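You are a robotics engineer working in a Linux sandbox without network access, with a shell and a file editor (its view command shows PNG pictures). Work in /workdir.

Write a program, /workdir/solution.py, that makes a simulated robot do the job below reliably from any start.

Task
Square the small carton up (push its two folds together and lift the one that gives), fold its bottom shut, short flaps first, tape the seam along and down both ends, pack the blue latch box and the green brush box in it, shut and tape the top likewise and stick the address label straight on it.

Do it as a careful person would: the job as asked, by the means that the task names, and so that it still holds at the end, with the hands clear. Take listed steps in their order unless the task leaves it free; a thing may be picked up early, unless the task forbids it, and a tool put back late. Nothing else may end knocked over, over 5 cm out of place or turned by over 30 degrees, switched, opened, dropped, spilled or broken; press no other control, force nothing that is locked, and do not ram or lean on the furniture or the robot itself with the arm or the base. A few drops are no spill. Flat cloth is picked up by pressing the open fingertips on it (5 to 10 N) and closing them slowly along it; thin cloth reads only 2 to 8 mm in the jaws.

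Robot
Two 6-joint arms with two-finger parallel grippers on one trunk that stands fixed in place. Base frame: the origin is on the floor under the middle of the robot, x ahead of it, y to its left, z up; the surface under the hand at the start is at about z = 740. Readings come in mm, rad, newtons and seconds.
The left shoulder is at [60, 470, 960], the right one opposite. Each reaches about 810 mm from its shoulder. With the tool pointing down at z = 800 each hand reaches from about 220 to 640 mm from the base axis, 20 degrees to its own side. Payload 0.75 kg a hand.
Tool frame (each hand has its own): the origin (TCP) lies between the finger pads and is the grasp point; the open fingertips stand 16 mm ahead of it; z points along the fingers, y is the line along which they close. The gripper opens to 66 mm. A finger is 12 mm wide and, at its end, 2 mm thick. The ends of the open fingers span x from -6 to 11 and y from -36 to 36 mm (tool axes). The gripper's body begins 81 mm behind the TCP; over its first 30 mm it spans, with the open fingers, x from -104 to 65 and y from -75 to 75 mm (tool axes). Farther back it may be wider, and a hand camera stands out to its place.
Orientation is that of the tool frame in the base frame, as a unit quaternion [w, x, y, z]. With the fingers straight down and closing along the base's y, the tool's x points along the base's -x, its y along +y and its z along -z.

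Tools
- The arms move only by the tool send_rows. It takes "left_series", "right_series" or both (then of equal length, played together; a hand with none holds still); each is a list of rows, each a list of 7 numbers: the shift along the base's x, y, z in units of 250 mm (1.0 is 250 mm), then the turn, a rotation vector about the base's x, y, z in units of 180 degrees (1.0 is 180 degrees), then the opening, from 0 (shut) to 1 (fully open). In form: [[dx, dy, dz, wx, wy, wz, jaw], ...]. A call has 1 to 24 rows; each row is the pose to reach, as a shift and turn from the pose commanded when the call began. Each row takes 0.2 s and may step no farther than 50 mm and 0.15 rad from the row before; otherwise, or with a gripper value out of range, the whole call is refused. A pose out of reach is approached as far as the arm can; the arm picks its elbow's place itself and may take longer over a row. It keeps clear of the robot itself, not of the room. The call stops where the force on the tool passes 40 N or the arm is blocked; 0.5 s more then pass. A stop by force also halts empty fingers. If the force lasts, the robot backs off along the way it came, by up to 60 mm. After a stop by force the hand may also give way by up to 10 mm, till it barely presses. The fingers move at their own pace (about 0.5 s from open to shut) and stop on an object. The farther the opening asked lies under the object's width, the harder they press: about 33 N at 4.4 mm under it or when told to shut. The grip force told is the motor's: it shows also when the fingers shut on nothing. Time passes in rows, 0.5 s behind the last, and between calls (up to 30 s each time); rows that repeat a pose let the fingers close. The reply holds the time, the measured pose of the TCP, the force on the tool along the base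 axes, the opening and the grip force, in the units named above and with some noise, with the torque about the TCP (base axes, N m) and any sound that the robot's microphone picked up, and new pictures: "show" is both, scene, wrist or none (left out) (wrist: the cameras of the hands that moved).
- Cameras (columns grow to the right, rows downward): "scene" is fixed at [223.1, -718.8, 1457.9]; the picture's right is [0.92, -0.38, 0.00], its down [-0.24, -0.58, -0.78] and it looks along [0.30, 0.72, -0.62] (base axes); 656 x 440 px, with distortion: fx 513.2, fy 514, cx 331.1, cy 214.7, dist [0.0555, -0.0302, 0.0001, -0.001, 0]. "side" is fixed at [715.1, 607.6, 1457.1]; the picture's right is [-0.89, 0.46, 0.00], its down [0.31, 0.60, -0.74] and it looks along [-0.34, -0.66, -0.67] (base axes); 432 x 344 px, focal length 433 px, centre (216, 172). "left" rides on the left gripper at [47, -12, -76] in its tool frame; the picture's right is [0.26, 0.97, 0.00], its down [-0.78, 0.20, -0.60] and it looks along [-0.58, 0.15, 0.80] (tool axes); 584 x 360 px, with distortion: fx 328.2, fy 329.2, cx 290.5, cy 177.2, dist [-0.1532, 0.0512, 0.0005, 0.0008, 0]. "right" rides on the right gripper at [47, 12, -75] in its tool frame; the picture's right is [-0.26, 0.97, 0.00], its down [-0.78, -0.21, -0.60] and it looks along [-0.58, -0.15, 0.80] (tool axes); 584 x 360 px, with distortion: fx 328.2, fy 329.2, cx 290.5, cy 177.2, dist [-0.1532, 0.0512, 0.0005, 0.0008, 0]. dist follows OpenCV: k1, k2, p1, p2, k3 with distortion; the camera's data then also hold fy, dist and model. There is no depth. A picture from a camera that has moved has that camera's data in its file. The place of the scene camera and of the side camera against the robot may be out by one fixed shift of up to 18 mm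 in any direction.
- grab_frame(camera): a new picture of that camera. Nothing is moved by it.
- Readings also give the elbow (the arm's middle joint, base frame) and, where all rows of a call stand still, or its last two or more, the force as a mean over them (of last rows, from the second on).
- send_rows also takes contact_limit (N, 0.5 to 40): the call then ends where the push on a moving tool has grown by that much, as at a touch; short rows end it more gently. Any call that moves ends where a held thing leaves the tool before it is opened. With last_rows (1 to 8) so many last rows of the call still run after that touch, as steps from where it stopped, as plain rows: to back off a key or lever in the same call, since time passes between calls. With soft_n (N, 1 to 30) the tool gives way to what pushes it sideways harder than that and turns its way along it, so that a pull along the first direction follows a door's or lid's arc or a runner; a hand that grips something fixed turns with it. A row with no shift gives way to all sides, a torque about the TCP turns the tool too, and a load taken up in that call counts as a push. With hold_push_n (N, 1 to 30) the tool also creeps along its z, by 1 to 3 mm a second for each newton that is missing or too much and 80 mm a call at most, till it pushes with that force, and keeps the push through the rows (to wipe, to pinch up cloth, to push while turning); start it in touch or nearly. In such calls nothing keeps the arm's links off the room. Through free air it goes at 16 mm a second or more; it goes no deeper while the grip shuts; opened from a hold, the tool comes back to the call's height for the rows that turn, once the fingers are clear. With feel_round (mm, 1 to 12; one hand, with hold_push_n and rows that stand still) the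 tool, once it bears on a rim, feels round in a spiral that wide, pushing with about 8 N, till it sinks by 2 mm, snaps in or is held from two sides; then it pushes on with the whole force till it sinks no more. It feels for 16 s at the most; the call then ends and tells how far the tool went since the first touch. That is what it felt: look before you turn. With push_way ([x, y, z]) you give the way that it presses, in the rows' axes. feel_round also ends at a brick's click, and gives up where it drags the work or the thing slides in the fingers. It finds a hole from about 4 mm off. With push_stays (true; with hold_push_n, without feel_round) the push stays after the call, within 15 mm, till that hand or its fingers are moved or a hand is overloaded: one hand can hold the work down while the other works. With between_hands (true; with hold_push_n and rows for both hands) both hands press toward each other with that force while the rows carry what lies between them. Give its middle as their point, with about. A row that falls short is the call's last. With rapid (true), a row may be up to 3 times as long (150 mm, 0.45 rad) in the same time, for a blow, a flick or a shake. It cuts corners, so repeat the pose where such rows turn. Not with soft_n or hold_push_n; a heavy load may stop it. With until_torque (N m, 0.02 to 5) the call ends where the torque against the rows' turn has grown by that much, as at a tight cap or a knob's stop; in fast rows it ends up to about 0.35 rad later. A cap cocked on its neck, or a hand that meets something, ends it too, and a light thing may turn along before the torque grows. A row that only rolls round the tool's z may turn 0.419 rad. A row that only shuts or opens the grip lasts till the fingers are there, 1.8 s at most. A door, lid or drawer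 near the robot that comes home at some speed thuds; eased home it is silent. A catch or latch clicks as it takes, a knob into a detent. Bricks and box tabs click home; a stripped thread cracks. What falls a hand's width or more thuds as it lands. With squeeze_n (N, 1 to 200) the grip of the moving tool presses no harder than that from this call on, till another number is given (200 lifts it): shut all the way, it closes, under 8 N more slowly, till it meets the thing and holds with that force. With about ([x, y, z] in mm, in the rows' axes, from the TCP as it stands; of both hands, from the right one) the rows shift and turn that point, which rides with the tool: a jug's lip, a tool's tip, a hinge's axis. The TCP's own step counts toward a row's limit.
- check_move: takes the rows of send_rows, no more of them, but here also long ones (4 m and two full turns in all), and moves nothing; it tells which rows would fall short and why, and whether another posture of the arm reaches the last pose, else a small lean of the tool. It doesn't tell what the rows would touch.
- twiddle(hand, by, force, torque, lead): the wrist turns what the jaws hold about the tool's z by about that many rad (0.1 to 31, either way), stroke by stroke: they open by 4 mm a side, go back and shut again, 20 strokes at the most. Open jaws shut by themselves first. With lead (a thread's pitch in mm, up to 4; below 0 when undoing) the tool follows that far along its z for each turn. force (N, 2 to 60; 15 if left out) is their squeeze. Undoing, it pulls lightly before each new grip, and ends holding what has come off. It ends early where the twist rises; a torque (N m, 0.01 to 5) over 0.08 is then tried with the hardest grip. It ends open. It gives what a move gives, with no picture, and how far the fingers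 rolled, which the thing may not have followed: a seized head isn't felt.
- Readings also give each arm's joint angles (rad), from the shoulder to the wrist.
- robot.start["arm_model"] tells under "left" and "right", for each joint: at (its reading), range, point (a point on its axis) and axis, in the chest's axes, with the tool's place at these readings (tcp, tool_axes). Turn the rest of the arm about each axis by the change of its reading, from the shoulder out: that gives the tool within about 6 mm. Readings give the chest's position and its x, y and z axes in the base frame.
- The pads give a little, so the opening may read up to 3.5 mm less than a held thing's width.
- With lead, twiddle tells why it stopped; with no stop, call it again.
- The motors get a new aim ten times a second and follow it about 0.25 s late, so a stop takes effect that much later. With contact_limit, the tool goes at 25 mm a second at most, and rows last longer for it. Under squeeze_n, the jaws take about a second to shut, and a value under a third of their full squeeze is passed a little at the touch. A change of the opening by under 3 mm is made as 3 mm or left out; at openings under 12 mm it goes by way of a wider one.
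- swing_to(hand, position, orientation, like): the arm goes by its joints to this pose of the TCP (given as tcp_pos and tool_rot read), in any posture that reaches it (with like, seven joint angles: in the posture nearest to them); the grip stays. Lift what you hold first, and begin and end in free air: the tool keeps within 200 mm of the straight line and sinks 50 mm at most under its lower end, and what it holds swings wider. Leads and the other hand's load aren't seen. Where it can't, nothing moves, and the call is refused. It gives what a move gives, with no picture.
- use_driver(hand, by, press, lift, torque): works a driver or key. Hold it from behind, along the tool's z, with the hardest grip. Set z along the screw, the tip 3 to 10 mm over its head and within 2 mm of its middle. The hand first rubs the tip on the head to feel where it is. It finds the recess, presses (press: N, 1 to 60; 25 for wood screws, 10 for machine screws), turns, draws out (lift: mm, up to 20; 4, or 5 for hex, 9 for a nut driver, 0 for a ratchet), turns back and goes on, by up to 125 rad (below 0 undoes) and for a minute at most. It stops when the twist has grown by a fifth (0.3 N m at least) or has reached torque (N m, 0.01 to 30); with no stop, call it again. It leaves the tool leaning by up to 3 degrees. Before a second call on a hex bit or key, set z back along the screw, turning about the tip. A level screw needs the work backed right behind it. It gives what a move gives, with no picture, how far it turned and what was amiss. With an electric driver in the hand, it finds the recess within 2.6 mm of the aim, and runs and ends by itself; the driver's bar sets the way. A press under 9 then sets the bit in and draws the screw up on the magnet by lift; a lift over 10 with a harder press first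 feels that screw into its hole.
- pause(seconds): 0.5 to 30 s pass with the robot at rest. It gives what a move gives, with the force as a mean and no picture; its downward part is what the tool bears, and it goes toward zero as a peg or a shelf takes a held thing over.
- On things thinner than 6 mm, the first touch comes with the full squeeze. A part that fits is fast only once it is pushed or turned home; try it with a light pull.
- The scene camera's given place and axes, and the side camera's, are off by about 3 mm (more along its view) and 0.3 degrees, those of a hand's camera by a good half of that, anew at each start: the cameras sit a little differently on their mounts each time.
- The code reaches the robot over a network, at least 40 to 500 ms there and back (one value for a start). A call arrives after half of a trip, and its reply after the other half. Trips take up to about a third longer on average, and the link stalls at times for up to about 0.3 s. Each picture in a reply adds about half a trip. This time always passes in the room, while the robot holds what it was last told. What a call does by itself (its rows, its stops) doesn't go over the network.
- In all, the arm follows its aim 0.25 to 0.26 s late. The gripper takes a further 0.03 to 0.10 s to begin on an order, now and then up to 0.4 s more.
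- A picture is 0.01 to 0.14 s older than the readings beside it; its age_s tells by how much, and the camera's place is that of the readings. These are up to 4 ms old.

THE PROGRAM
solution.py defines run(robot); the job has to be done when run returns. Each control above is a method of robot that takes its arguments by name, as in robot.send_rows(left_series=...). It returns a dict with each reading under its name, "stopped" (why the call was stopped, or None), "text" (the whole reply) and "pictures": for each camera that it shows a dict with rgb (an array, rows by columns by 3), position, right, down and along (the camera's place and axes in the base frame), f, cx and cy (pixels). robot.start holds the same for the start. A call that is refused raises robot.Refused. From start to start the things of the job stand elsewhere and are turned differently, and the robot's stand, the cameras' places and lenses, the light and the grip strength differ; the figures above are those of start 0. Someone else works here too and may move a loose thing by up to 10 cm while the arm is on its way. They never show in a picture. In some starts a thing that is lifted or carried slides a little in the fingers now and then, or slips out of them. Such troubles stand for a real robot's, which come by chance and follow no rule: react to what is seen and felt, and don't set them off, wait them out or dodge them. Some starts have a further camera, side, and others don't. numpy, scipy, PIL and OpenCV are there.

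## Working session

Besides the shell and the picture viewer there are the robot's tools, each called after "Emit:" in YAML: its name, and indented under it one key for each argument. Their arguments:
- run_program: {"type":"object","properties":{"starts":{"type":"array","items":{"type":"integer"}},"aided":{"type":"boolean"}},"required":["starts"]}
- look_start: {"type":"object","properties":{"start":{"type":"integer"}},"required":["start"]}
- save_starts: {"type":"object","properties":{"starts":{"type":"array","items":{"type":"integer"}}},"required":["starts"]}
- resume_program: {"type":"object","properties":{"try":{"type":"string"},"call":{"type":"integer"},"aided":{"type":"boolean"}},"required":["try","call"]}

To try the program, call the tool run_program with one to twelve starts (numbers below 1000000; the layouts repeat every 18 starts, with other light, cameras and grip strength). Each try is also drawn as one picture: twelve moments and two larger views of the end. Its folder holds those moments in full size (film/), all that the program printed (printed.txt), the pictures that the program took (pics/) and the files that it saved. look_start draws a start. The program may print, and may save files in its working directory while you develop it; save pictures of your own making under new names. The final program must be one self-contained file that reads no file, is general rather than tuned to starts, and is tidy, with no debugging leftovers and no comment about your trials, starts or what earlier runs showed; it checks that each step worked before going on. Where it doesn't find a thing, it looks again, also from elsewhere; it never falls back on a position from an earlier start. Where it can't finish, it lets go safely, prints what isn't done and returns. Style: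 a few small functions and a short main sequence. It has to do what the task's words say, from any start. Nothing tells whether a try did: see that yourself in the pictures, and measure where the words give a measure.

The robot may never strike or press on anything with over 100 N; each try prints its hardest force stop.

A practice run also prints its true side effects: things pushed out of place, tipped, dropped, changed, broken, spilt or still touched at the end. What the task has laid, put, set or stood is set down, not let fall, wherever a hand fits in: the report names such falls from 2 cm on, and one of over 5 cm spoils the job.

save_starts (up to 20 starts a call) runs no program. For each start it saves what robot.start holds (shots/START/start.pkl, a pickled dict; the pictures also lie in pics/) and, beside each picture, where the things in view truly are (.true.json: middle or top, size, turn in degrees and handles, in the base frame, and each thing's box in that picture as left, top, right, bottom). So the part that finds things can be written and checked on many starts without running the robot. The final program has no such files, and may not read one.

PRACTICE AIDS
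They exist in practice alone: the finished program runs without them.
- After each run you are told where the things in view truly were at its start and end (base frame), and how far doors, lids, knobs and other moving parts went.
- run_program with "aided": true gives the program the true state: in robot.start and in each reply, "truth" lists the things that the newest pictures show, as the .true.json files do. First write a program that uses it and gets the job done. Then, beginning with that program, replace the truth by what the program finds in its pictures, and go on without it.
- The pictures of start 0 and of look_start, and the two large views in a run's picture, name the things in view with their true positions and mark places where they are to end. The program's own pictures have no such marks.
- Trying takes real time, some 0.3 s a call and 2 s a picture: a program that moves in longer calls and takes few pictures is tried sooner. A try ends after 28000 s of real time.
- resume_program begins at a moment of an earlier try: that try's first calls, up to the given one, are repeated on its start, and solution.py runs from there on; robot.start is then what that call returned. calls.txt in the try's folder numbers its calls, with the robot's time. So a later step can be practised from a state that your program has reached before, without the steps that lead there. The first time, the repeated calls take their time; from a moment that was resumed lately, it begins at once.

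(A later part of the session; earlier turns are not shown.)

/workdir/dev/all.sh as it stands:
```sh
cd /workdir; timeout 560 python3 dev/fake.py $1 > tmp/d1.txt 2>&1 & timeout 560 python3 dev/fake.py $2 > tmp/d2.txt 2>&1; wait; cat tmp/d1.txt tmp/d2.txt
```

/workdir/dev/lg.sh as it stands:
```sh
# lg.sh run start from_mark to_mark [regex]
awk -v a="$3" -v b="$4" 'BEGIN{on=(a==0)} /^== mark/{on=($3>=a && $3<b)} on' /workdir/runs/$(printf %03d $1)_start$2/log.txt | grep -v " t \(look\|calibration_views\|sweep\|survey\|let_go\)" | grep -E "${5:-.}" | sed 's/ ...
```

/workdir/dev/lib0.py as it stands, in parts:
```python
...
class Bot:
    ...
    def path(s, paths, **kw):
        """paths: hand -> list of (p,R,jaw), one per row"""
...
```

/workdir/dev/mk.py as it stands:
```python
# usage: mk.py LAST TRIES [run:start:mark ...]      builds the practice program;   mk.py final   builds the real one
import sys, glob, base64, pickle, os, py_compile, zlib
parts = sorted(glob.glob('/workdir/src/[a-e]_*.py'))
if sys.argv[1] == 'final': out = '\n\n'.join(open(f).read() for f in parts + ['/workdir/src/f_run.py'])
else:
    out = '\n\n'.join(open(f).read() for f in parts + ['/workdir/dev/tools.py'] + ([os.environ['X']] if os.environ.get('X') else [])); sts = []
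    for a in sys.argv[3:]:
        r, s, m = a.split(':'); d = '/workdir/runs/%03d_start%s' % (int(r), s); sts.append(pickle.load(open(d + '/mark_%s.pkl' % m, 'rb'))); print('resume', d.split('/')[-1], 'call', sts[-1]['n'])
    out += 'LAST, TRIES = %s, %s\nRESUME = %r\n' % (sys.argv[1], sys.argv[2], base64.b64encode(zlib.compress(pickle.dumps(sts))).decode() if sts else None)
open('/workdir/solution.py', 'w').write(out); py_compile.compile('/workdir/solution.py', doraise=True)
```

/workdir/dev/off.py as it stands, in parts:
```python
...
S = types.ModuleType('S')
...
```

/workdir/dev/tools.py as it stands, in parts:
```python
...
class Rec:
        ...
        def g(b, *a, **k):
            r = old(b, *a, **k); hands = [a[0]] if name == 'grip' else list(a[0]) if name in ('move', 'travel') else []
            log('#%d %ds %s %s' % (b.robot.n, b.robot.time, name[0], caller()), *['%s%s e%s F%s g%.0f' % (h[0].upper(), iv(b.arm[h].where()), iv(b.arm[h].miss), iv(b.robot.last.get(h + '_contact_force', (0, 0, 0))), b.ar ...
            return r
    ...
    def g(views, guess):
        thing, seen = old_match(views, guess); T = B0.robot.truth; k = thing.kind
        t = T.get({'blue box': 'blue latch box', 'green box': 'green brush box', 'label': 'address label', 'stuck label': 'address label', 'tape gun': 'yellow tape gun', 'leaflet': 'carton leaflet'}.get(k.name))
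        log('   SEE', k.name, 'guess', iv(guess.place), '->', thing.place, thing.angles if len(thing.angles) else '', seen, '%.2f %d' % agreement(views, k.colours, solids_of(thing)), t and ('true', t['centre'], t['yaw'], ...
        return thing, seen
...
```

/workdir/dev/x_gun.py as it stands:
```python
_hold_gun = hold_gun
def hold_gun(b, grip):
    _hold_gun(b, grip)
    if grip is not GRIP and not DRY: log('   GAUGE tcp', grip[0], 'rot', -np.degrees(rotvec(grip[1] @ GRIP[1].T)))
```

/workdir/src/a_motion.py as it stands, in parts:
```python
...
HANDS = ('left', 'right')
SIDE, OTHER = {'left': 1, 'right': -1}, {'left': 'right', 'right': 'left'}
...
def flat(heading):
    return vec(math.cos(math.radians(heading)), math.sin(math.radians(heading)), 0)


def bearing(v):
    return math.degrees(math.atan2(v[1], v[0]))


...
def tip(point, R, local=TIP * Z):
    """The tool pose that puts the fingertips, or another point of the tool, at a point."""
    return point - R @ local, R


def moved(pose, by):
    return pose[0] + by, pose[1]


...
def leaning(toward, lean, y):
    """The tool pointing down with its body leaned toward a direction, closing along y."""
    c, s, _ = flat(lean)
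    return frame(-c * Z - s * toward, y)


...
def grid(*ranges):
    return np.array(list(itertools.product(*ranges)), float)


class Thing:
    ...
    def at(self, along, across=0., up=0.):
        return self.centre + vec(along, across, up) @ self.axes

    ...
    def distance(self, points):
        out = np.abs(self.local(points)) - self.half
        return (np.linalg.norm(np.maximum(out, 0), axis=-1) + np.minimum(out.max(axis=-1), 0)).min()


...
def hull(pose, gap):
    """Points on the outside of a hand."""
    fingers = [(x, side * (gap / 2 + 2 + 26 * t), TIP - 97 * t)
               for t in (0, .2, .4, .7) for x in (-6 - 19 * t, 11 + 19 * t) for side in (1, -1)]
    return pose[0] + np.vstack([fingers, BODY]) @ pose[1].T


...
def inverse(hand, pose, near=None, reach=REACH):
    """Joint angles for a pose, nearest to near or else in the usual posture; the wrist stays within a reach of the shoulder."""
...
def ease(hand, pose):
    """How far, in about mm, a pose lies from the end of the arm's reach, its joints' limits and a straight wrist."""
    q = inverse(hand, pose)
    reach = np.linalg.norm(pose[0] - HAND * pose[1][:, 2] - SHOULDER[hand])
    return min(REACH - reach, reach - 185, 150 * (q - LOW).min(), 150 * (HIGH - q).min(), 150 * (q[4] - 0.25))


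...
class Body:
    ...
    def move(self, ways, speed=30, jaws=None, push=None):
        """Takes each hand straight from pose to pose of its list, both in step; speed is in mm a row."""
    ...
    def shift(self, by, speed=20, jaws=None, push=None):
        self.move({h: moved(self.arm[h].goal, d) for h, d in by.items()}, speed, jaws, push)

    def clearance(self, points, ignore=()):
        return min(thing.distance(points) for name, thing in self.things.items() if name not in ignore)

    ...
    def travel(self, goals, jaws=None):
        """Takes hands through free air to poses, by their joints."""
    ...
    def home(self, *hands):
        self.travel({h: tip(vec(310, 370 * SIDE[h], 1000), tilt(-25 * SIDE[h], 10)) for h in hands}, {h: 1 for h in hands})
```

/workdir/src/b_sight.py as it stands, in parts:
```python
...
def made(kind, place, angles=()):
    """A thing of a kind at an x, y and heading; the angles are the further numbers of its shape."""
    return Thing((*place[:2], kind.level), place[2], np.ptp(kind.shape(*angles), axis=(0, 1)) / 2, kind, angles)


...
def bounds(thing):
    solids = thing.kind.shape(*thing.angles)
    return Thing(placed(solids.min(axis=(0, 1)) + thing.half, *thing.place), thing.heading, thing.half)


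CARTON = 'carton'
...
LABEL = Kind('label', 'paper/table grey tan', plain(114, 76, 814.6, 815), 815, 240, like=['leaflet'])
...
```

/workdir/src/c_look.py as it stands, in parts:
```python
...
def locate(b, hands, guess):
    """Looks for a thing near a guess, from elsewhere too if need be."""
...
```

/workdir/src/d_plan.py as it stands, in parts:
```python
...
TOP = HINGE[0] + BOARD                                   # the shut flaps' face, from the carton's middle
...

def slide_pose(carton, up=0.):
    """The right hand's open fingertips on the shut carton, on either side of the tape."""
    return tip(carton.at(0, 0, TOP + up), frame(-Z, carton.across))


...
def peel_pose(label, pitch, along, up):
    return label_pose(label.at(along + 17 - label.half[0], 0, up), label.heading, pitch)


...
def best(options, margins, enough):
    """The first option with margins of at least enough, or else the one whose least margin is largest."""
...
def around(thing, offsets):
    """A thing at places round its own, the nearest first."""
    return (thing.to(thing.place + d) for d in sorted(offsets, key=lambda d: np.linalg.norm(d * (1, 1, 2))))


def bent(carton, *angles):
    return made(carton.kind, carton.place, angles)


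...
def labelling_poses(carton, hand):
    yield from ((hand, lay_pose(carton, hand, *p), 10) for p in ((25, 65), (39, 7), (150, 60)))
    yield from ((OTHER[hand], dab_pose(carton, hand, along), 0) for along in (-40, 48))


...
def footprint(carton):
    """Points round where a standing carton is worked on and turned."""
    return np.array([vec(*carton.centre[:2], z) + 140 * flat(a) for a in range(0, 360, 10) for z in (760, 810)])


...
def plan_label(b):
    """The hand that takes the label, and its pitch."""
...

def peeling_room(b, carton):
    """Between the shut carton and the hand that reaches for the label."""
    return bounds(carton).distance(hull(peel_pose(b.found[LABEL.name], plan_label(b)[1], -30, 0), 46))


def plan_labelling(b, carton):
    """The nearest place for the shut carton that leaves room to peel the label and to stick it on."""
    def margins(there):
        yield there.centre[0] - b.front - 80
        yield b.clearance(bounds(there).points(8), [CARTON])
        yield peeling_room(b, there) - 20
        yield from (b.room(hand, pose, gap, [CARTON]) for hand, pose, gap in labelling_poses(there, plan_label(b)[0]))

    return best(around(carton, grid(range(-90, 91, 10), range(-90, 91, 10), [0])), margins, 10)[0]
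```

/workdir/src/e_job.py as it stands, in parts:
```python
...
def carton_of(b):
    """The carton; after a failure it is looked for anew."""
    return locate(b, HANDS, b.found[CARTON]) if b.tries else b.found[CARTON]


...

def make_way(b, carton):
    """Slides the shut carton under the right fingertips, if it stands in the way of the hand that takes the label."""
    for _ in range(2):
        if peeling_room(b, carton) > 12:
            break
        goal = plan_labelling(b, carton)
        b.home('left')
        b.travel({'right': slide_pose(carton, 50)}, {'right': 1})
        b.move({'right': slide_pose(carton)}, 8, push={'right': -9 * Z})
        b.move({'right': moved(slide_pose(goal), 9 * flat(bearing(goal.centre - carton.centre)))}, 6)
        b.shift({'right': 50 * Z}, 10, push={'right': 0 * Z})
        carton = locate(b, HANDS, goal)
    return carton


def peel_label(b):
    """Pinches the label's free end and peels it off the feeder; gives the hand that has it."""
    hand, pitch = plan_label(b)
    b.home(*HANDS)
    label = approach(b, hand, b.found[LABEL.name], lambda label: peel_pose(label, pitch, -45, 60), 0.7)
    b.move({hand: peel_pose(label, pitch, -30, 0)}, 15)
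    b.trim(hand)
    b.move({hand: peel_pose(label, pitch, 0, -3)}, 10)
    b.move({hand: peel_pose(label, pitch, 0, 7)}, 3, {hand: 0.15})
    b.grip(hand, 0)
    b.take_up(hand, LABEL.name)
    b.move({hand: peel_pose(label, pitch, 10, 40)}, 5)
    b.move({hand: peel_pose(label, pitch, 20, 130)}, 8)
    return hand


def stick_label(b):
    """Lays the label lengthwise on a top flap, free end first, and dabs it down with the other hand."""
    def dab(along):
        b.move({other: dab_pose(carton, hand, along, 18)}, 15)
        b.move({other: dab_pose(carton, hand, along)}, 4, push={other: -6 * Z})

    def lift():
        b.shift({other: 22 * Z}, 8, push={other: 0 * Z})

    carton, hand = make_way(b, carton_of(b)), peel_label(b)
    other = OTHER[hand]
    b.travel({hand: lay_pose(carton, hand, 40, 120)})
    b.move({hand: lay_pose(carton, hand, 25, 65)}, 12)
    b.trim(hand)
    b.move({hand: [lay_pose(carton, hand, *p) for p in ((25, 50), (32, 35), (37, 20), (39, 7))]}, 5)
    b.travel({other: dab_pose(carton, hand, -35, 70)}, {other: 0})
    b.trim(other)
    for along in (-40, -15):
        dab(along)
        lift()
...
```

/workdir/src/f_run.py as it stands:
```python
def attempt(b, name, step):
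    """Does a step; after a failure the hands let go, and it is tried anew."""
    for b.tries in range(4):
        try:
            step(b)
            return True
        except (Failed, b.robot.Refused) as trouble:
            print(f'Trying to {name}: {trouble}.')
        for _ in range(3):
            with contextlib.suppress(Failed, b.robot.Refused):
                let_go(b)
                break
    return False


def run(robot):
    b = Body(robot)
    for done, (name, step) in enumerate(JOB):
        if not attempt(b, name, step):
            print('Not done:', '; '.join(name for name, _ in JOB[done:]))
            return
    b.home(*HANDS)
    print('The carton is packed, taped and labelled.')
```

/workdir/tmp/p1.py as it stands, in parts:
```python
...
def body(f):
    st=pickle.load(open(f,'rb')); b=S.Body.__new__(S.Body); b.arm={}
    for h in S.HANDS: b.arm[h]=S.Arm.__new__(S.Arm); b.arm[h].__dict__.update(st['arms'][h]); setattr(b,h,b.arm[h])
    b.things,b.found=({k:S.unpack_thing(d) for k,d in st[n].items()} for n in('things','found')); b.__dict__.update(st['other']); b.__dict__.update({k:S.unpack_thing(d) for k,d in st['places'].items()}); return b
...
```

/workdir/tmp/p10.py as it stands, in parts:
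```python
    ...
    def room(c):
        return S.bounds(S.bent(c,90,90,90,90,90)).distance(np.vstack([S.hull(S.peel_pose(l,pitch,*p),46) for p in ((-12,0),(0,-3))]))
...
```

```bash
cd /workdir && cat > tmp/e1.py <<'EOF'
import sys; sys.path.insert(0,'/workdir/dev'); from ed import *
fn(D,'peeling_room','''def peeling_room(b, carton, pitch):
    """Between the shut carton and the hand that reaches for the label."""
    return bounds(bent(carton, 90, 90, 90, 90, 90)).distance(hull(peel_pose(b.found[LABEL.name], pitch, -20, 0), 46))
''')
fn(D,'plan_labelling','''def plan_labelling(b, carton, hand, pitch):
    """The nearest place for the shut carton that leaves a hand room to peel the label and to stick it on."""
    def margins(there):
        yield there.centre[0] - b.front - 80
        yield b.clearance(footprint(there), [CARTON]) + 5
        yield peeling_room(b, there, pitch) - 15
        yield from (b.room(*pose, [CARTON]) for pose in labelling_poses(there, hand))

    return best(around(carton, grid(range(-90, 91, 10), range(-90, 211, 10), [0])), margins, 10)[0]
''')
fn(E_,'make_way','''def make_way(b, carton, hand, pitch):
    """Slides the shut carton under the right fingertips, if it stands in the way of the hand that takes the label."""
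    for _ in range(2):
        if peeling_room(b, carton, pitch) > 12:
            break
        goal = plan_labelling(b, carton, hand, pitch)
        b.home('left')
        b.travel({'right': slide_pose(carton, 50)}, {'right': 1})
        b.move({'right': slide_pose(carton)}, 8, push={'right': -9 * Z})
        b.move({'right': moved(slide_pose(goal), 9 * flat(bearing(goal.centre - carton.centre)))}, 6)
        b.shift({'right': 50 * Z}, 10, push={'right': 0 * Z})
        carton = locate(b, HANDS, goal)
    return carton
''')
sub(E_,'''def peel_label(b):
    """Pinches the label's free end and peels it off the feeder; gives the hand that has it."""
    hand, pitch = plan_label(b)
''','''def peel_label(b, hand, pitch):
    """Pinches the label's free end and peels it off the feeder."""
''')
sub(E_,"peel_pose(label, pitch, -30, 0)","peel_pose(label, pitch, -20, 0)")
sub(E_,"""20, 130)}, 8)
    return hand
""","""20, 130)}, 8)
""")
sub(E_,"""    carton, hand = make_way(b, carton_of(b)), peel_label(b)
    other = OTHER[hand]
""","""    hand, pitch = plan_label(b)
    carton, other = make_way(b, carton_of(b), hand, pitch), OTHER[hand]
    peel_label(b, hand, pitch)
""")
EOF
python3 tmp/e1.py; X=dev/x_gun.py python3 dev/mk.py 15 4
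cat > tmp/p9.py <<'EOF'
import sys; sys.path.insert(0,'tmp'); from p1 import *
import numpy as np, itertools
fs=sorted(glob.glob('runs/060_start*/mark_14.pkl')+glob.glob('runs/05[789]_start*/mark_14.pkl'),key=lambda f:int(f.split('start')[1].split('/')[0])%18)
for f in fs:
    s=int(f.split('start')[1].split('/')[0])
    b=body(f); c=b.found['carton']; h,p=S.plan_label(b); r=S.peeling_room(b,c,p)
    out=''
    if r<25:
        t=time.time(); g=S.plan_labelling(b,c,h,p); t=time.time()-t
        out='%s room %.0f lab %.0f slide %.0f %.1fs edge %d'%((g.place-c.place).round(),S.peeling_room(b,g,p),min(b.room(hh,pose,gap,['carton']) for hh,pose,gap in S.labelling_poses(g,h)),min(b.room('right',S.slide_pose(k,u),66,['carton']) for k in (c,g) for u in (0,50)),t,b.edge)
    if r<50: print('L%2d'%(s%18),s,h,p,'%.0f'%r,out)
EOF
python3 tmp/p9.py; bash dev/all.sh 2,0 12,7
```

```text
L 2 92 right 55 -1 [  0. 190.   0.] room 23 lab 8 slide -16 0.7s edge 216
L 7 97 left 55 34 
L 7 79 left 55 34 
L 9 81 left 55 44 
L10 100 left 55 34 
L12 102 left 55 5 [-40. -30.   0.] room 28 lab 27 slide 97 0.1s edge 364
L14 86 left 55 39 
L16 88 left 55 43 
2 1250 s, 422 calls W [ 320. -115.  144.] P [320. -55.] 3:stand_up1515:rplinth=2 8:turn_over1873:lq4=1 8:turn_over1873:lq6=1 13:hold_down1753:lplinth=2 14:make_way1902:rreach=2
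0 1187 s, 406 calls W [ 390. -105.  137.] P [350. -35.] 8:turn_over1868:r tape gun=5
12 1237 s, 423 calls W [ 390. -105.  137.] P [330. -25.] 
7 1187 s, 405 calls W [ 330. -145.  144.] P [310. -75.] 2:raise_fold1454:l feeder=6 2:raise_fold1456:l feeder=7 2:raise_fold1458:l feeder=5 3:stand_up1515:rplinth=4 3:stand_up1516:rplinth=4 3:stand_up1520:rplinth=1 5:fold_short_flaps1592:lreach=2 8:turn_over1873:lq4=1 8:turn_over1873:lq6=1 10:set_box1334:lreach=0 10:set_box1342:lreach=0 14:stick_label1945:lplinth=2
```

```bash
cd /workdir && cat > tmp/e1.py <<'EOF'
import sys; sys.path.insert(0,'/workdir/dev'); from ed import *
fn(D,'slide_pose','''def slide_pose(carton, up=0.):
    """The right hand's open fingertips on the middle of the shut carton."""
    return tip(carton.at(0, 0, TOP + up), leaning(-carton.across, 15, carton.along))
''')
sub(D,"""        yield peeling_room(b, there, pitch) - 15
""","""        yield peeling_room(b, there, pitch) - 15
        yield ease('right', slide_pose(there, 50))
""")
EOF
python3 tmp/e1.py; X=dev/x_gun.py python3 dev/mk.py 15 4; python3 tmp/p9.py | grep "room"; python3 - <<'EOF'
import sys; sys.path.insert(0,'/workdir/tmp'); import os; os.chdir('/workdir')
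from p1 import *
for p in ((320,-119,142),(320,70,142),(379,-108,134)):
    c=S.made(S.UPRIGHT,p,[90]); print(S.inverse('right',S.slide_pose(c)).round(2), S.inverse('right',(S.slide_pose(c)[0],S.leaning(-c.across,15,-c.along))).round(2))
EOF
```

```text
L 2 92 right 55 -1 [  0. 190.   0.] room 23 lab 8 slide 38 0.7s edge 216
L12 102 left 55 5 [-40. -30.   0.] room 28 lab 27 slide 64 0.2s edge 364
[ 0.9  0.3  1.9 -0.   0.7  0. ] [ 0.9  0.3  1.9 -0.   0.7 -3.1]
[ 1.1  0.8  1.  -0.1  1.1  0.3] [ 1.1  0.8  1.  -0.1  1.1 -2.9]
[ 0.9  0.4  1.7 -0.   0.8  0.1] [ 0.9  0.4  1.7 -0.   0.8 -3. ]
```

```bash
cd /workdir && bash dev/all.sh 2 12; X=dev/x_gun.py python3 dev/mk.py 15 4
```

```text
2 1248 s, 422 calls W [ 320. -115.  144.] P [320. -55.] 3:stand_up1516:rplinth=2 8:turn_over1874:lq4=1 8:turn_over1874:lq6=1 13:hold_down1754:lplinth=2
12 1240 s, 424 calls W [ 390. -105.  137.] P [330. -25.] 
```

Emit:
run_program:
  starts: [110,120,128,115]
  aided: true

```text
start 110: the program ran to its end; ended at 1748 s after 688 calls; force stops 0; side effects: none; picture: runs/061_start110/film.png
truly, at the start (base frame, mm): small carton middle [437.0, -281.0, 742.0], turned -90.0 degrees; blue latch box middle [279.0, -82.0, 760.0], turned -36.0 degrees; small carton inside top [393.0, -281.0, 818.0], turned -90.0 degrees; green brush box middle [351.0, 115.0, 756.0], turned 119.0 degrees; address label middle [537.0, -43.0, 815.0], turned -59.0 degrees; label feeder middle [559.0, -30.0, 777.0], turned -59.0 degrees; small carton back wall middle [438.0, -431.0, 751.0], turned to 178.0 degrees (shut 90.0, open 0.0); small carton left bottom flap middle [352.0, -246.0, 748.0], turned to 0.0 degrees (shut 90.0, open 0.0); small carton back bottom flap middle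 [349.0, -431.0, 751.0], turned to 0.0 degrees (shut 90.0, open 0.0); small carton back top flap middle [527.0, -430.0, 751.0], turned to 0.0 degrees (shut 90.0, open 0.0); small carton right wall middle [438.0, -466.0, 744.0], turned to 2.0 degrees (shut 90.0, open 0.0); small carton right bottom flap middle [353.0, -466.0, 744.0], turned to -0.0 degrees (shut 90.0, open 0.0); small carton right top flap middle [523.0, -465.0, 744.0], turned to -0.0 degrees (shut 90.0, open 0.0); small carton left wall middle [437.0, -246.0, 748.0], turned to 2.0 degrees (shut 90.0, open 0.0); small carton front bottom flap middle [349.0, -281.0, 742.0], turned to 0.0 degrees (shut 90.0, open 0.0); small carton front top flap middle [526.0, -280.0, 742.0], turned to 0.0 degrees (shut 90.0, open 0.0)
truly, at the end (base frame, mm): small carton middle [261.0, 30.0, 792.0], turned 140.0 degrees; blue latch box middle [328.0, 121.0, 767.0], turned 48.0 degrees; green brush box middle [279.0, 70.0, 762.0], turned -132.0 degrees; address label middle [321.0, 65.0, 845.0], turned 39.0 degrees; small carton right top flap middle [253.0, 140.0, 837.0], turned to 92.9 degrees (shut 90.0, open 0.0); small carton back top flap middle [331.0, 123.0, 843.0], turned to 90.0 degrees (shut 90.0, open 0.0); small carton back wall middle [355.0, 152.0, 792.0], turned to 92.5 degrees (shut 90.0, open 0.0); small carton right wall middle [223.0, 163.0, 792.0], turned to 87.5 degrees (shut 90.0, open 0.0); small carton front top flap middle [286.0, 59.0, 843.0], turned to 90.4 degrees (shut 90.0, open 0.0); small carton back bottom flap middle [331.0, 123.0, 742.0], turned to 90.0 degrees (shut 90.0, open 0.0); small carton left top flap middle [364.0, 42.0, 836.0], turned to 94.4 degrees (shut 90.0, open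 0.0); small carton front bottom flap middle [286.0, 59.0, 742.0], turned to 90.0 degrees (shut 90.0, open 0.0); small carton left wall middle [394.0, 19.0, 792.0], turned to 87.5 degrees (shut 90.0, open 0.0); small carton left bottom flap middle [364.0, 42.0, 745.0], turned to 89.7 degrees (shut 90.0, open 0.0); yellow tape gun middle [492.0, -708.0, 769.0], turned 37.0 degrees
truly, parts that move: small carton back wall turns from 90 (shut) to 0 (open) degrees: 178 at the start, 45 to 178 on the way, 92.5 at the end; small carton left bottom flap turns from 90 (shut) to 0 (open) degrees: 0 at the start, 0 to 162.4 on the way, 89.7 at the end; small carton back bottom flap turns from 90 (shut) to 0 (open) degrees: 0 at the start, -68.8 to 90.5 on the way, 90 at the end; small carton back top flap turns from 90 (shut) to 0 (open) degrees: 0 at the start, -66.8 to 90.4 on the way, 90 at the end; small carton right wall turns from 90 (shut) to 0 (open) degrees: 2 at the start, 2 to 135 on the way, 87.5 at the end; small carton right bottom flap turns from 90 (shut) to 0 (open) degrees: -0 at the start, -5 to 162.9 on the way, 89.7 at the end; small carton right top flap turns from 90 (shut) to 0 (open) degrees: -0 at the start, -4.1 to 161.1 on the way, 92.9 at the end; small carton left wall turns from 90 (shut) to 0 (open) degrees: 2 at the start, 2 to 135 on the way, 87.5 at the end

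start 120: the program ran to its end; ended at 1454 s after 587 calls; force stops 0; side effects: none; picture: runs/061_start120/film.png
truly, at the start (base frame, mm): small carton middle [417.0, -164.0, 742.0], turned -89.0 degrees; blue latch box middle [308.0, 44.0, 760.0], turned 72.0 degrees; small carton inside top [373.0, -165.0, 818.0], turned -89.0 degrees; green brush box middle [350.0, 192.0, 756.0], turned -92.0 degrees; address label middle [544.0, 39.0, 815.0], turned -84.0 degrees; small carton left wall middle [417.0, -129.0, 748.0], turned to 2.0 degrees (shut 90.0, open 0.0); small carton left bottom flap middle [332.0, -131.0, 748.0], turned to 0.0 degrees (shut 90.0, open 0.0); small carton front bottom flap middle [329.0, -167.0, 742.0], turned to 0.0 degrees (shut 90.0, open 0.0); small carton back wall middle [421.0, -314.0, 751.0], turned to 178.0 degrees (shut 90.0, open 0.0); small carton back bottom flap middle [332.0, -316.0, 751.0], turned to 0.0 degrees (shut 90.0, open 0.0); small carton left top flap middle [502.0, -127.0, 748.0], turned to 0.0 degrees (shut 90.0, open 0.0); small carton front top flap middle [506.0, -162.0, 742.0], turned to 0.0 degrees (shut 90.0, open 0.0); small carton right wall middle [422.0, -349.0, 744.0], turned to 2.0 degrees (shut 90.0, open 0.0); small carton right bottom flap middle [337.0, -351.0, 744.0], turned to -0.0 degrees (shut 90.0, open 0.0); small carton back top flap middle [510.0, -312.0, 751.0], turned to 0.0 degrees (shut 90.0, open 0.0); small carton right top flap middle [507.0, -347.0, 744.0], turned to -0.0 degrees (shut 90.0, open 0.0)
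truly, at the end (base frame, mm): small carton middle [296.0, -185.0, 793.0], turned 136.0 degrees; blue latch box middle [369.0, -104.0, 767.0], turned 44.0 degrees; small carton inside top [350.0, -131.0, 748.0], turned 136.0 degrees; green brush box middle [321.0, -154.0, 763.0], turned 45.0 degrees; address label middle [379.0, -101.0, 845.0], turned -133.0 degrees; small carton front top flap middle [323.0, -158.0, 843.0], turned to 90.1 degrees (shut 90.0, open 0.0); small carton left top flap middle [399.0, -181.0, 837.0], turned to 93.4 degrees (shut 90.0, open 0.0); small carton left wall middle [428.0, -207.0, 792.0], turned to 87.5 degrees (shut 90.0, open 0.0); small carton back top flap middle [373.0, -99.0, 843.0], turned to 90.3 degrees (shut 90.0, open 0.0); yellow tape gun middle [422.0, -561.0, 769.0], turned 11.0 degrees; small carton left bottom flap middle [399.0, -181.0, 746.0], turned to 89.7 degrees (shut 90.0, open 0.0); small carton right top flap middle [296.0, -76.0, 837.0], turned to 93.7 degrees (shut 90.0, open 0.0); small carton front bottom flap middle [323.0, -158.0, 742.0], turned to 89.9 degrees (shut 90.0, open 0.0); small carton back wall middle [399.0, -71.0, 792.0], turned to 92.5 degrees (shut 90.0, open 0.0); small carton back bottom flap middle [372.0, -99.0, 742.0], turned to 89.9 degrees (shut 90.0, open 0.0); small carton right wall middle [268.0, -50.0, 792.0], turned to 87.5 degrees (shut 90.0, open 0.0)
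truly, parts that move: small carton left wall turns from 90 (shut) to 0 (open) degrees: 2 at the start, 2 to 135 on the way, 87.5 at the end; small carton left bottom flap turns from 90 (shut) to 0 (open) degrees: 0 at the start, 0 to 164.7 on the way, 89.7 at the end; small carton front bottom flap turns from 90 (shut) to 0 (open) degrees: 0 at the start, -66.3 to 90.4 on the way, 89.9 at the end; small carton back wall turns from 90 (shut) to 0 (open) degrees: 178 at the start, 45 to 178 on the way, 92.5 at the end; small carton back bottom flap turns from 90 (shut) to 0 (open) degrees: 0 at the start, -68.3 to 90.4 on the way, 89.9 at the end; small carton left top flap turns from 90 (shut) to 0 (open) degrees: 0 at the start, 0 to 163.5 on the way, 93.4 at the end; small carton front top flap turns from 90 (shut) to 0 (open) degrees: 0 at the start, -66.9 to 90.4 on the way, 90.1 at the end; small carton right wall turns from 90 (shut) to 0 (open) degrees: 2 at the start, 2 to 135 on the way, 87.5 at the end
solution.py:2021: UserWarning: Optimal rotation is not uniquely or poorly defined for the given sets of vectors.
  R = Rotation.align_vectors(P - P.mean(0), A - A.mean(0))[0].as_matrix()

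start 128: the program ran to its end; ended at 1938 s after 762 calls; force stops 0; side effects: none; picture: runs/061_start128/film.png
truly, at the start (base frame, mm): small carton middle [437.0, -281.0, 742.0], turned -90.0 degrees; blue latch box middle [279.0, -82.0, 760.0], turned -36.0 degrees; small carton inside top [393.0, -281.0, 818.0], turned -90.0 degrees; green brush box middle [351.0, 115.0, 756.0], turned 119.0 degrees; address label middle [537.0, -43.0, 815.0], turned -59.0 degrees; small carton back wall middle [438.0, -431.0, 751.0], turned to 178.0 degrees (shut 90.0, open 0.0); small carton back bottom flap middle [349.0, -431.0, 751.0], turned to 0.0 degrees (shut 90.0, open 0.0); small carton right bottom flap middle [353.0, -466.0, 744.0], turned to -0.0 degrees (shut 90.0, open 0.0); small carton right wall middle [438.0, -466.0, 744.0], turned to 2.0 degrees (shut 90.0, open 0.0); small carton back top flap middle [527.0, -430.0, 751.0], turned to 0.0 degrees (shut 90.0, open 0.0); small carton front bottom flap middle [349.0, -281.0, 742.0], turned to 0.0 degrees (shut 90.0, open 0.0); small carton right top flap middle [523.0, -465.0, 744.0], turned to -0.0 degrees (shut 90.0, open 0.0); small carton left bottom flap middle [352.0, -246.0, 748.0], turned to 0.0 degrees (shut 90.0, open 0.0); small carton left wall middle [437.0, -246.0, 748.0], turned to 2.0 degrees (shut 90.0, open 0.0); small carton front top flap middle [526.0, -280.0, 742.0], turned to 0.0 degrees (shut 90.0, open 0.0); label feeder middle [559.0, -30.0, 777.0], turned -59.0 degrees
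truly, at the end (base frame, mm): small carton middle [250.0, 23.0, 792.0], turned 132.0 degrees; blue latch box middle [329.0, 100.0, 767.0], turned 40.0 degrees; small carton inside top [307.0, 74.0, 748.0], turned 132.0 degrees; green brush box middle [279.0, 51.0, 763.0], turned -141.0 degrees; address label middle [309.0, 46.0, 845.0], turned 41.0 degrees; small carton right top flap middle [258.0, 132.0, 838.0], turned to 92.5 degrees (shut 90.0, open 0.0); small carton right wall middle [232.0, 160.0, 792.0], turned to 88.1 degrees (shut 90.0, open 0.0); small carton back top flap middle [333.0, 104.0, 843.0], turned to 90.0 degrees (shut 90.0, open 0.0); small carton back wall middle [362.0, 129.0, 792.0], turned to 91.9 degrees (shut 90.0, open 0.0); small carton front top flap middle [279.0, 49.0, 843.0], turned to 90.4 degrees (shut 90.0, open 0.0); small carton back bottom flap middle [333.0, 104.0, 742.0], turned to 90.0 degrees (shut 90.0, open 0.0); small carton left top flap middle [354.0, 20.0, 837.0], turned to 94.0 degrees (shut 90.0, open 0.0); small carton front bottom flap middle [279.0, 49.0, 742.0], turned to 90.0 degrees (shut 90.0, open 0.0); small carton left wall middle [380.0, -7.0, 792.0], turned to 88.1 degrees (shut 90.0, open 0.0); small carton left bottom flap middle [354.0, 20.0, 745.0], turned to 89.7 degrees (shut 90.0, open 0.0)
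truly, parts that move: small carton back wall turns from 90 (shut) to 0 (open) degrees: 178 at the start, 45 to 178 on the way, 91.9 at the end; small carton back bottom flap turns from 90 (shut) to 0 (open) degrees: 0 at the start, -68.5 to 90.5 on the way, 90 at the end; small carton right bottom flap turns from 90 (shut) to 0 (open) degrees: -0 at the start, -5.3 to 159.7 on the way, 89.7 at the end; small carton right wall turns from 90 (shut) to 0 (open) degrees: 2 at the start, 2 to 135 on the way, 88.1 at the end; small carton back top flap turns from 90 (shut) to 0 (open) degrees: 0 at the start, -65.3 to 90.4 on the way, 90 at the end; small carton front bottom flap turns from 90 (shut) to 0 (open) degrees: 0 at the start, -65 to 90.5 on the way, 90 at the end; small carton right top flap turns from 90 (shut) to 0 (open) degrees: -0 at the start, -4.6 to 160.7 on the way, 92.5 at the end; small carton left bottom flap turns from 90 (shut) to 0 (open) degrees: 0 at the start, 0 to 163.8 on the way, 89.7 at the end
solution.py:2021: UserWarning: Optimal rotation is not uniquely or poorly defined for the given sets of vectors.
  R = Rotation.align_vectors(P - P.mean(0), A - A.mean(0))[0].as_matrix()

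start 115: the program ran to its end; ended at 1478 s after 587 calls; force stops 0; side effects: none; picture: runs/061_start115/film.png
truly, at the start (base frame, mm): small carton middle [344.0, -228.0, 742.0], turned -85.0 degrees; blue latch box middle [321.0, -30.0, 760.0], turned 138.0 degrees; small carton inside top [300.0, -232.0, 818.0], turned -85.0 degrees; green brush box middle [317.0, 107.0, 756.0], turned 147.0 degrees; address label middle [446.0, 72.0, 815.0], turned -103.0 degrees; small carton back wall middle [356.0, -377.0, 751.0], turned to 178.0 degrees (shut 90.0, open 0.0); small carton back bottom flap middle [268.0, -385.0, 751.0], turned to 0.0 degrees (shut 90.0, open 0.0); small carton back top flap middle [445.0, -370.0, 751.0], turned to 0.0 degrees (shut 90.0, open 0.0); small carton left wall middle [341.0, -193.0, 748.0], turned to 2.0 degrees (shut 90.0, open 0.0); small carton front bottom flap middle [256.0, -235.0, 742.0], turned to 0.0 degrees (shut 90.0, open 0.0); small carton left bottom flap middle [257.0, -200.0, 748.0], turned to 0.0 degrees (shut 90.0, open 0.0); small carton front top flap middle [433.0, -221.0, 742.0], turned to 0.0 degrees (shut 90.0, open 0.0); small carton left top flap middle [426.0, -186.0, 748.0], turned to 0.0 degrees (shut 90.0, open 0.0); label feeder middle [472.0, 67.0, 777.0], turned -103.0 degrees; yellow tape gun middle [404.0, -572.0, 769.0], turned 28.0 degrees; carton leaflet middle [714.0, -306.0, 873.0], turned -85.0 degrees
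truly, at the end (base frame, mm): small carton middle [288.0, -194.0, 793.0], turned 142.0 degrees; blue latch box middle [348.0, -100.0, 767.0], turned -128.0 degrees; small carton inside top [335.0, -133.0, 748.0], turned 142.0 degrees; green brush box middle [309.0, -160.0, 763.0], turned -129.0 degrees; address label middle [356.0, -106.0, 845.0], turned -128.0 degrees; small carton front top flap middle [311.0, -164.0, 843.0], turned to 90.3 degrees (shut 90.0, open 0.0); small carton left top flap middle [391.0, -178.0, 836.0], turned to 94.8 degrees (shut 90.0, open 0.0); small carton left wall middle [422.0, -200.0, 792.0], turned to 88.7 degrees (shut 90.0, open 0.0); small carton back top flap middle [356.0, -100.0, 843.0], turned to 90.5 degrees (shut 90.0, open 0.0); small carton right top flap middle [276.0, -86.0, 836.0], turned to 94.8 degrees (shut 90.0, open 0.0); small carton left bottom flap middle [391.0, -178.0, 746.0], turned to 89.7 degrees (shut 90.0, open 0.0); small carton front bottom flap middle [311.0, -164.0, 742.0], turned to 89.9 degrees (shut 90.0, open 0.0); yellow tape gun middle [419.0, -586.0, 769.0], turned 24.0 degrees; small carton back wall middle [379.0, -70.0, 792.0], turned to 91.3 degrees (shut 90.0, open 0.0); small carton right wall middle [245.0, -63.0, 792.0], turned to 88.7 degrees (shut 90.0, open 0.0); small carton back bottom flap middle [356.0, -101.0, 742.0], turned to 89.9 degrees (shut 90.0, open 0.0)
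truly, parts that move: small carton back wall turns from 90 (shut) to 0 (open) degrees: 178 at the start, 45 to 178 on the way, 91.3 at the end; small carton back bottom flap turns from 90 (shut) to 0 (open) degrees: 0 at the start, -68.6 to 90.5 on the way, 89.9 at the end; small carton back top flap turns from 90 (shut) to 0 (open) degrees: 0 at the start, -68 to 90.5 on the way, 90.5 at the end; small carton left wall turns from 90 (shut) to 0 (open) degrees: 2 at the start, 2 to 135 on the way, 88.7 at the end; small carton front bottom flap turns from 90 (shut) to 0 (open) degrees: 0 at the start, -67 to 90.6 on the way, 89.9 at the end; small carton left bottom flap turns from 90 (shut) to 0 (open) degrees: 0 at the start, 0 to 166.1 on the way, 89.7 at the end; small carton front top flap turns from 90 (shut) to 0 (open) degrees: 0 at the start, -68.8 to 90.5 on the way, 90.3 at the end; small carton left top flap turns from 90 (shut) to 0 (open) degrees: 0 at the start, 0 to 165.3 on the way, 94.8 at the end
solution.py:2021: UserWarning: Optimal rotation is not uniquely or poorly defined for the given sets of vectors.
  R = Rotation.align_vectors(P - P.mean(0), A - A.mean(0))[0].as_matrix()
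```

```bash
cd /workdir; grep -H "FAILED\|DONE" runs/061_start*/log.txt; for s in 110 128 120; do W=170 bash dev/lg.sh 61 $s 14 15 'make_way|peel|SEE'; echo; done
```

```text
runs/061_start110/log.txt:FAILED stand it on its head : an arm does not get where it is sent
runs/061_start110/log.txt:FAILED stick the label on : the label is stuck on askew
runs/061_start110/log.txt:FAILED stick the label on : the label is not to be seen as it should be
runs/061_start110/log.txt:FAILED stick the label on : the label is not to be seen as it should be
runs/061_start110/log.txt:FAILED stick the label on : the label is not to be seen as it should be
runs/061_start115/log.txt:DONE
runs/061_start120/log.txt:DONE
runs/061_start128/log.txt:FAILED tape the top : the tape does not run along the seam and down both ends
runs/061_start128/log.txt:FAILED tape the top : the tape does not run along the seam and down both ends
runs/061_start128/log.txt:DONE
#548 1435s t make_way:1899 L(309 369 998) e(-1 -1 -2) F(0 0 0) g66 w88 b[90 ? 90 90] c(327 -113 792) h142 z+1
#549 1439s t make_way:1900 R(322 -111 892) e(3 1 -5) F(-1 -2 -2) g66 w88 b[90 ? 90 90] c(327 -113 792) h142 z+1
#550 1442s m make_way:1901 R(321 -113 842) e(2 -1 -4) F(1 -2 13) g66 w88 b[90 ? 90 90] c(328 -111 792) h142 z+1
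#552 1451s m make_way:1902 R(326 84 840) e(7 -3 -6) F(4 5 13) g66 w88 b[90 ? 90 90] c(332 85 792) h141 z+1
#553 1453s m make_way:1903 R(322 88 893) e(3 1 -4) F(1 3 1) g66 w88 b[90 ? 90 90] c(332 85 792) h142 z+1
   SEE carton guess (320 78 140) -> [326.4  84.8 140.6] [ 91.5 111.3  99.6 102.7  99.1] True 0.91 1148 w88 b[90 ? 90 90] c(332 85 792) h142 z+1
#557 1461s t peel_label:1910 L(307 371 996) e(-3 1 -4) F(-1 1 -1) g66 R(312 -367 997) e(2 3 -3) F(1 0 2) g66 w88 b[90 ? 90 90] c(332 85 792) h142 z+1
   SEE label guess (530 -42 31) -> [528.1 -41.7  30.6]  True 0.92 280 (true [537.0 -43.0 815.0] -59.0 0)
#564 1476s m peel_label:1912 R(478 -72 813) e(1 0 -2) F(0 0 -1) g45 w88 b[90 ? 90 90] c(332 85 792) h142 z+1
#566 1479s m peel_label:1914 R(495 -62 810) e(1 0 -2) F(0 0 0) g45 w88 b[90 ? 90 90] c(332 85 792) h142 z+1
#567 1481s m peel_label:1915 R(495 -60 823) e(1 2 1) F(-1 0 -1) g10 w88 b[90 ? 90 90] c(332 85 792) h142 z+1
#568 1483s g peel_label:1916 R(499 -59 830) e(5 3 8) F(3 2 4) g0 w88 b[90 ? 90 90] c(332 85 792) h142 z+1
#569 1486s m peel_label:1918 R(504 -56 855) e(2 1 0) F(-2 -2 -1) g0 w88 b[90 ? 90 90] c(332 85 792) h142 z+1
#570 1490s m peel_label:1919 R(513 -52 946) e(2 0 1) F(-2 -2 -1) g0 w88 b[90 ? 90 90] c(332 85 792) h142 z+1
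   SEE stuck label guess (304 58 141) -> [314.1  65.2 128.9]  True 0.97 728 (true [321.0 65.0 845.0] 39.0 1)
   SEE stuck label guess (314 65 129) -> [314.   65.3 128.9]  True 0.97 728 (true [321.0 65.0 845.0] 39.0 1)
   SEE carton guess (326 85 141) -> [300.7  92.  139.4] [ 93.  126.7  99.6 106.8  99.8] True 0.90 1239 w88 b[90 ? 90 90] c(308 91 792) h141 z+1
   SEE carton guess (301 92 139) -> [300.7  92.2 139.4] [ 93.2 126.7  99.6 106.8 100.4] True 0.90 1225 w88 b[90 ? 90 90] c(308 91 792) h141 z+1
#614 1595s t peel_label:1910 L(309 371 996) e(-1 1 -4) F(0 -1 -1) g66 R(311 -368 996) e(1 2 -4) F(1 0 -1) g66 w88 b[90 ? 90 90] c(308 91 792) h141 z+1
   SEE label guess (528 -42 31) -> [530.  -44.9  31.2]  False -0.94 0 (true [321.0 65.0 845.0] 39.0 1)
   SEE label guess (528 -42 31) -> [530.  -44.9  31.2]  False -0.94 0 (true [321.0 65.0 845.0] 39.0 1)
   SEE label guess (458 18 -29) -> [458.1  18.3 -29.4]  False -0.31 14 (true [321.0 65.0 845.0] 39.0 1)
   SEE label guess (528 -42 31) -> [535.  -52.7  32.2]  False -0.93 14 (true [321.0 65.0 845.0] 39.0 1)
   SEE label guess (558 108 -59) -> [558.1 108.3 -59.4]  False -0.24 0 (true [321.0 65.0 845.0] 39.0 1)
   SEE label guess (528 -42 31) -> [529.8 -44.5  31. ]  False -0.95 14 (true [321.0 65.0 845.0] 39.0 1)
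   SEE label guess (628 108 -59) -> [628.1 108.3 -59.4]  False -0.12 0 (true [321.0 65.0 845.0] 39.0 1)
   SEE label guess (528 -42 31) -> [555.7 -38.5  33.3]  False -0.86 140 (true [321.0 65.0 845.0] 39.0 1)
   SEE label guess (678 -192 -52) -> [ 678.1 -191.7  -51.9]  False -0.11 0 (true [321.0 65.0 845.0] 39.0 1)
   SEE carton guess (301 92 139) -> [301.8  91.7 139.5] [ 92.6 126.7  99.6 106.8  94.9] True 0.88 1225 w88 b[90 ? 90 90] c(308 91 792) h141 z+1
#640 1649s t peel_label:1910 L(310 370 999) e(0 0 -1) F(3 0 1) g66 R(310 -367 997) e(0 3 -3) F(2 0 1) g66 w88 b[90 ? 90 90] c(308 91 792) h141 z+1
   SEE label guess (528 -42 31) -> [528.1 -41.7  30.6]  False -0.95 0 (true [321.0 65.0 845.0] 39.0 1)
   SEE label guess (528 -42 31) -> [528.1 -41.7  30.6]  False -0.95 0 (true [321.0 65.0 845.0] 39.0 1)
   SEE label guess (508 8 46) -> [511.7  15.3  41. ]  False -0.68 28 (true [321.0 65.0 845.0] 39.0 1)
   SEE label guess (528 -42 31) -> [535.1 -52.7  32.2]  False -0.93 14 (true [321.0 65.0 845.0] 39.0 1)
   SEE label guess (558 108 -59) -> [558.1 108.3 -59.4]  False -0.32 0 (true [321.0 65.0 845.0] 39.0 1)
   SEE label guess (528 -42 31) -> [530.6 -45.7  31.2]  False -0.95 14 (true [321.0 65.0 845.0] 39.0 1)
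   SEE label guess (628 108 -59) -> [628.1 108.3 -59.4]  False -0.05 0 (true [321.0 65.0 845.0] 39.0 1)
   SEE label guess (528 -42 31) -> [555.8 -39.1  33.3]  False -0.85 140 (true [321.0 65.0 845.0] 39.0 1)
   SEE label guess (678 -192 -52) -> [ 678.1 -191.7  -51.9]  False -0.12 0 (true [321.0 65.0 845.0] 39.0 1)
   SEE carton guess (302 92 139) -> [301.5  91.8 139.5] [ 92.7 126.7  99.6 106.8  89.6] True 0.89 1267 w88 b[90 ? 90 90] c(308 91 792) h141 z+1
#666 1703s t peel_label:1910 L(308 370 996) e(-2 0 -4) F(2 -1 0) g66 R(311 -369 996) e(1 1 -4) F(0 0 -1) g66 w88 b[90 ? 90 90] c(308 91 792) h141 z+1
   SEE label guess (528 -42 31) -> [528.1 -41.7  30.6]  False -0.93 0 (true [321.0 65.0 845.0] 39.0 1)
   SEE label guess (528 -42 31) -> [528.1 -41.7  30.6]  False -0.93 0 (true [321.0 65.0 845.0] 39.0 1)
   SEE label guess (468 18 -37) -> [464.3  25.1 -37.3]  False 0.02 0 (true [321.0 65.0 845.0] 39.0 1)
   SEE label guess (528 -42 31) -> [535.2 -52.9  32.2]  False -0.93 14 (true [321.0 65.0 845.0] 39.0 1)
   SEE label guess (558 108 -59) -> [558.1 108.3 -59.4]  False -0.28 0 (true [321.0 65.0 845.0] 39.0 1)
   SEE label guess (528 -42 31) -> [530.3 -45.3  31.1]  False -0.95 14 (true [321.0 65.0 845.0] 39.0 1)
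   SEE label guess (628 108 -59) -> [628.1 108.3 -59.4]  False 0.00 0 (true [321.0 65.0 845.0] 39.0 1)
   SEE label guess (528 -42 31) -> [555.8 -38.8  32.6]  False -0.84 154 (true [321.0 65.0 845.0] 39.0 1)
   SEE label guess (678 -192 -52) -> [ 678.1 -191.7  -51.9]  False -0.13 0 (true [321.0 65.0 845.0] 39.0 1)

#702 1802s t make_way:1899 L(307 368 996) e(-3 -2 -4) F(-1 1 -1) g66 w88 b[90 ? 90 90] c(334 -112 792) h144 z+1
#703 1806s t make_way:1900 R(327 -114 895) e(-2 0 -1) F(2 3 1) g66 w88 b[90 ? 90 90] c(334 -112 792) h144 z+1
#704 1809s m make_way:1901 R(326 -117 843) e(-3 -3 -3) F(-6 -5 13) g66 w88 b[90 ? 90 90] c(335 -111 792) h144 z+1
#706 1817s m make_way:1902 R(324 68 842) e(6 -6 -4) F(0 -6 8) g65 w88 b[90 ? 90 90] c(333 67 792) h133 z+1
#707 1819s m make_way:1903 R(318 73 894) e(-1 -2 -3) F(-2 -4 -2) g66 w88 b[90 ? 90 90] c(333 67 792) h133 z+1
   SEE carton guess (319 66 143) -> [327.9  66.1 133.2] [ 90.4 114.1  94.   85.8  94.5] True 0.91 1309 w88 b[90 ? 90 90] c(333 67 792) h133 z+1
#711 1827s t peel_label:1910 L(308 370 998) e(-2 0 -2) F(1 0 0) g66 R(308 -371 996) e(-2 -1 -4) F(-1 -2 -2) g66 w88 b[? ? 90 90] c(333 68 792) h133 z+1
   SEE label guess (530 -43 33) -> [528.2 -44.2  30.7]  True 0.95 336 (true [537.0 -43.0 815.0] -59.0 0)
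#718 1841s m peel_label:1912 R(476 -75 811) e(0 0 -4) F(1 1 -1) g47 w88 b[90 ? 90 90] c(333 67 792) h133 z+1
#720 1844s m peel_label:1914 R(493 -65 809) e(-1 -1 -3) F(-2 -2 -1) g47 w88 b[90 ? 90 90] c(333 67 792) h133 z+1
#721 1846s m peel_label:1915 R(494 -63 821) e(0 2 -1) F(2 3 0) g10 w88 b[90 ? 90 90] c(333 67 792) h133 z+1
#722 1848s g peel_label:1916 R(494 -63 823) e(0 2 1) F(0 -1 4) g5 w88 b[90 ? 90 90] c(333 67 792) h133 z+1
#723 1850s m peel_label:1918 R(502 -58 856) e(0 2 1) F(0 0 0) g0 w88 b[90 ? 90 90] c(333 67 792) h133 z+1
#724 1854s m peel_label:1919 R(510 -53 944) e(-1 2 -1) F(1 2 1) g0 w88 b[90 ? 90 90] c(333 67 792) h133 z+1
   SEE stuck label guess (302 42 133) -> [302.9  43.7 131.4]  True 0.98 728 (true [309.0 46.0 845.0] 41.0 1)

#529 1322s t make_way:1899 L(312 371 995) e(1 1 -5) F(0 0 0) g66 w88 b[90 ? 90 90] c(377 -102 792) h137 z+1
#531 1331s t make_way:1900 R(372 -108 893) e(0 0 -3) F(2 3 0) g66 w88 b[90 ? 90 90] c(377 -102 792) h137 z+1
#532 1334s m make_way:1901 R(369 -112 843) e(-3 -3 -3) F(-5 -6 7) g66 w88 b[90 ? 90 90] c(379 -100 792) h137 z+1
#533 1337s m make_way:1902 R(335 -145 844) e(-1 -1 -3) F(-1 -1 6) g66 w88 b[90 ? 90 90] c(345 -134 792) h137 z+1
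#534 1339s m make_way:1903 R(336 -146 895) e(0 -1 -1) F(2 1 0) g66 w88 b[90 ? 90 90] c(345 -134 792) h137 z+1
   SEE carton guess (343 -138 136) -> [ 339.1 -138.9  136.1] [ 92.1 112.1  91.1  92.5  88.2] True 0.92 1834 w88 b[90 ? 90 90] c(345 -134 792) h137 z+1
#538 1348s t peel_label:1910 L(309 371 996) e(-1 1 -4) F(-1 -1 -1) g66 R(309 -370 999) e(-1 0 -1) F(0 0 -2) g66 w88 b[90 ? 90 90] c(345 -134 792) h137 z+1
   SEE label guess (541 30 6) -> [540.6  29.1   6. ]  True 0.97 301 (true [544.0 39.0 815.0] -84.0 0)
#544 1359s m peel_label:1912 L(482 23 818) e(1 1 3) F(0 0 0) g45 w88 b[90 ? 90 90] c(345 -134 792) h137 z+1
#546 1362s m peel_label:1914 L(502 27 811) e(1 2 -1) F(-1 0 -1) g45 w88 b[90 ? 90 90] c(345 -134 792) h137 z+1
#547 1364s m peel_label:1915 L(502 25 825) e(1 0 3) F(-6 9 0) g10 w88 b[90 ? 90 90] c(345 -134 792) h137 z+1
#548 1365s g peel_label:1916 L(509 26 833) e(7 1 11) F(3 0 3) g0 w88 b[90 ? 90 90] c(345 -134 792) h137 z+1
#549 1368s m peel_label:1918 L(512 26 853) e(1 0 -2) F(4 -6 0) g0 w88 b[90 ? 90 90] c(345 -134 792) h137 z+1
#550 1372s m peel_label:1919 L(520 28 945) e(-1 1 0) F(-5 7 -3) g0 w88 b[90 ? ? 90] c(344 -134 792) h137 z+1
   SEE stuck label guess (363 -114 136) -> [ 355.3 -126.1  134.9]  True 0.72 315 (true [379.0 -101.0 845.0] -133.0 0)
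   SEE stuck label guess (355 -126 135) -> [ 355.3 -126.1  135.1]  True 0.72 322 (true [379.0 -101.0 845.0] -133.0 0)
```

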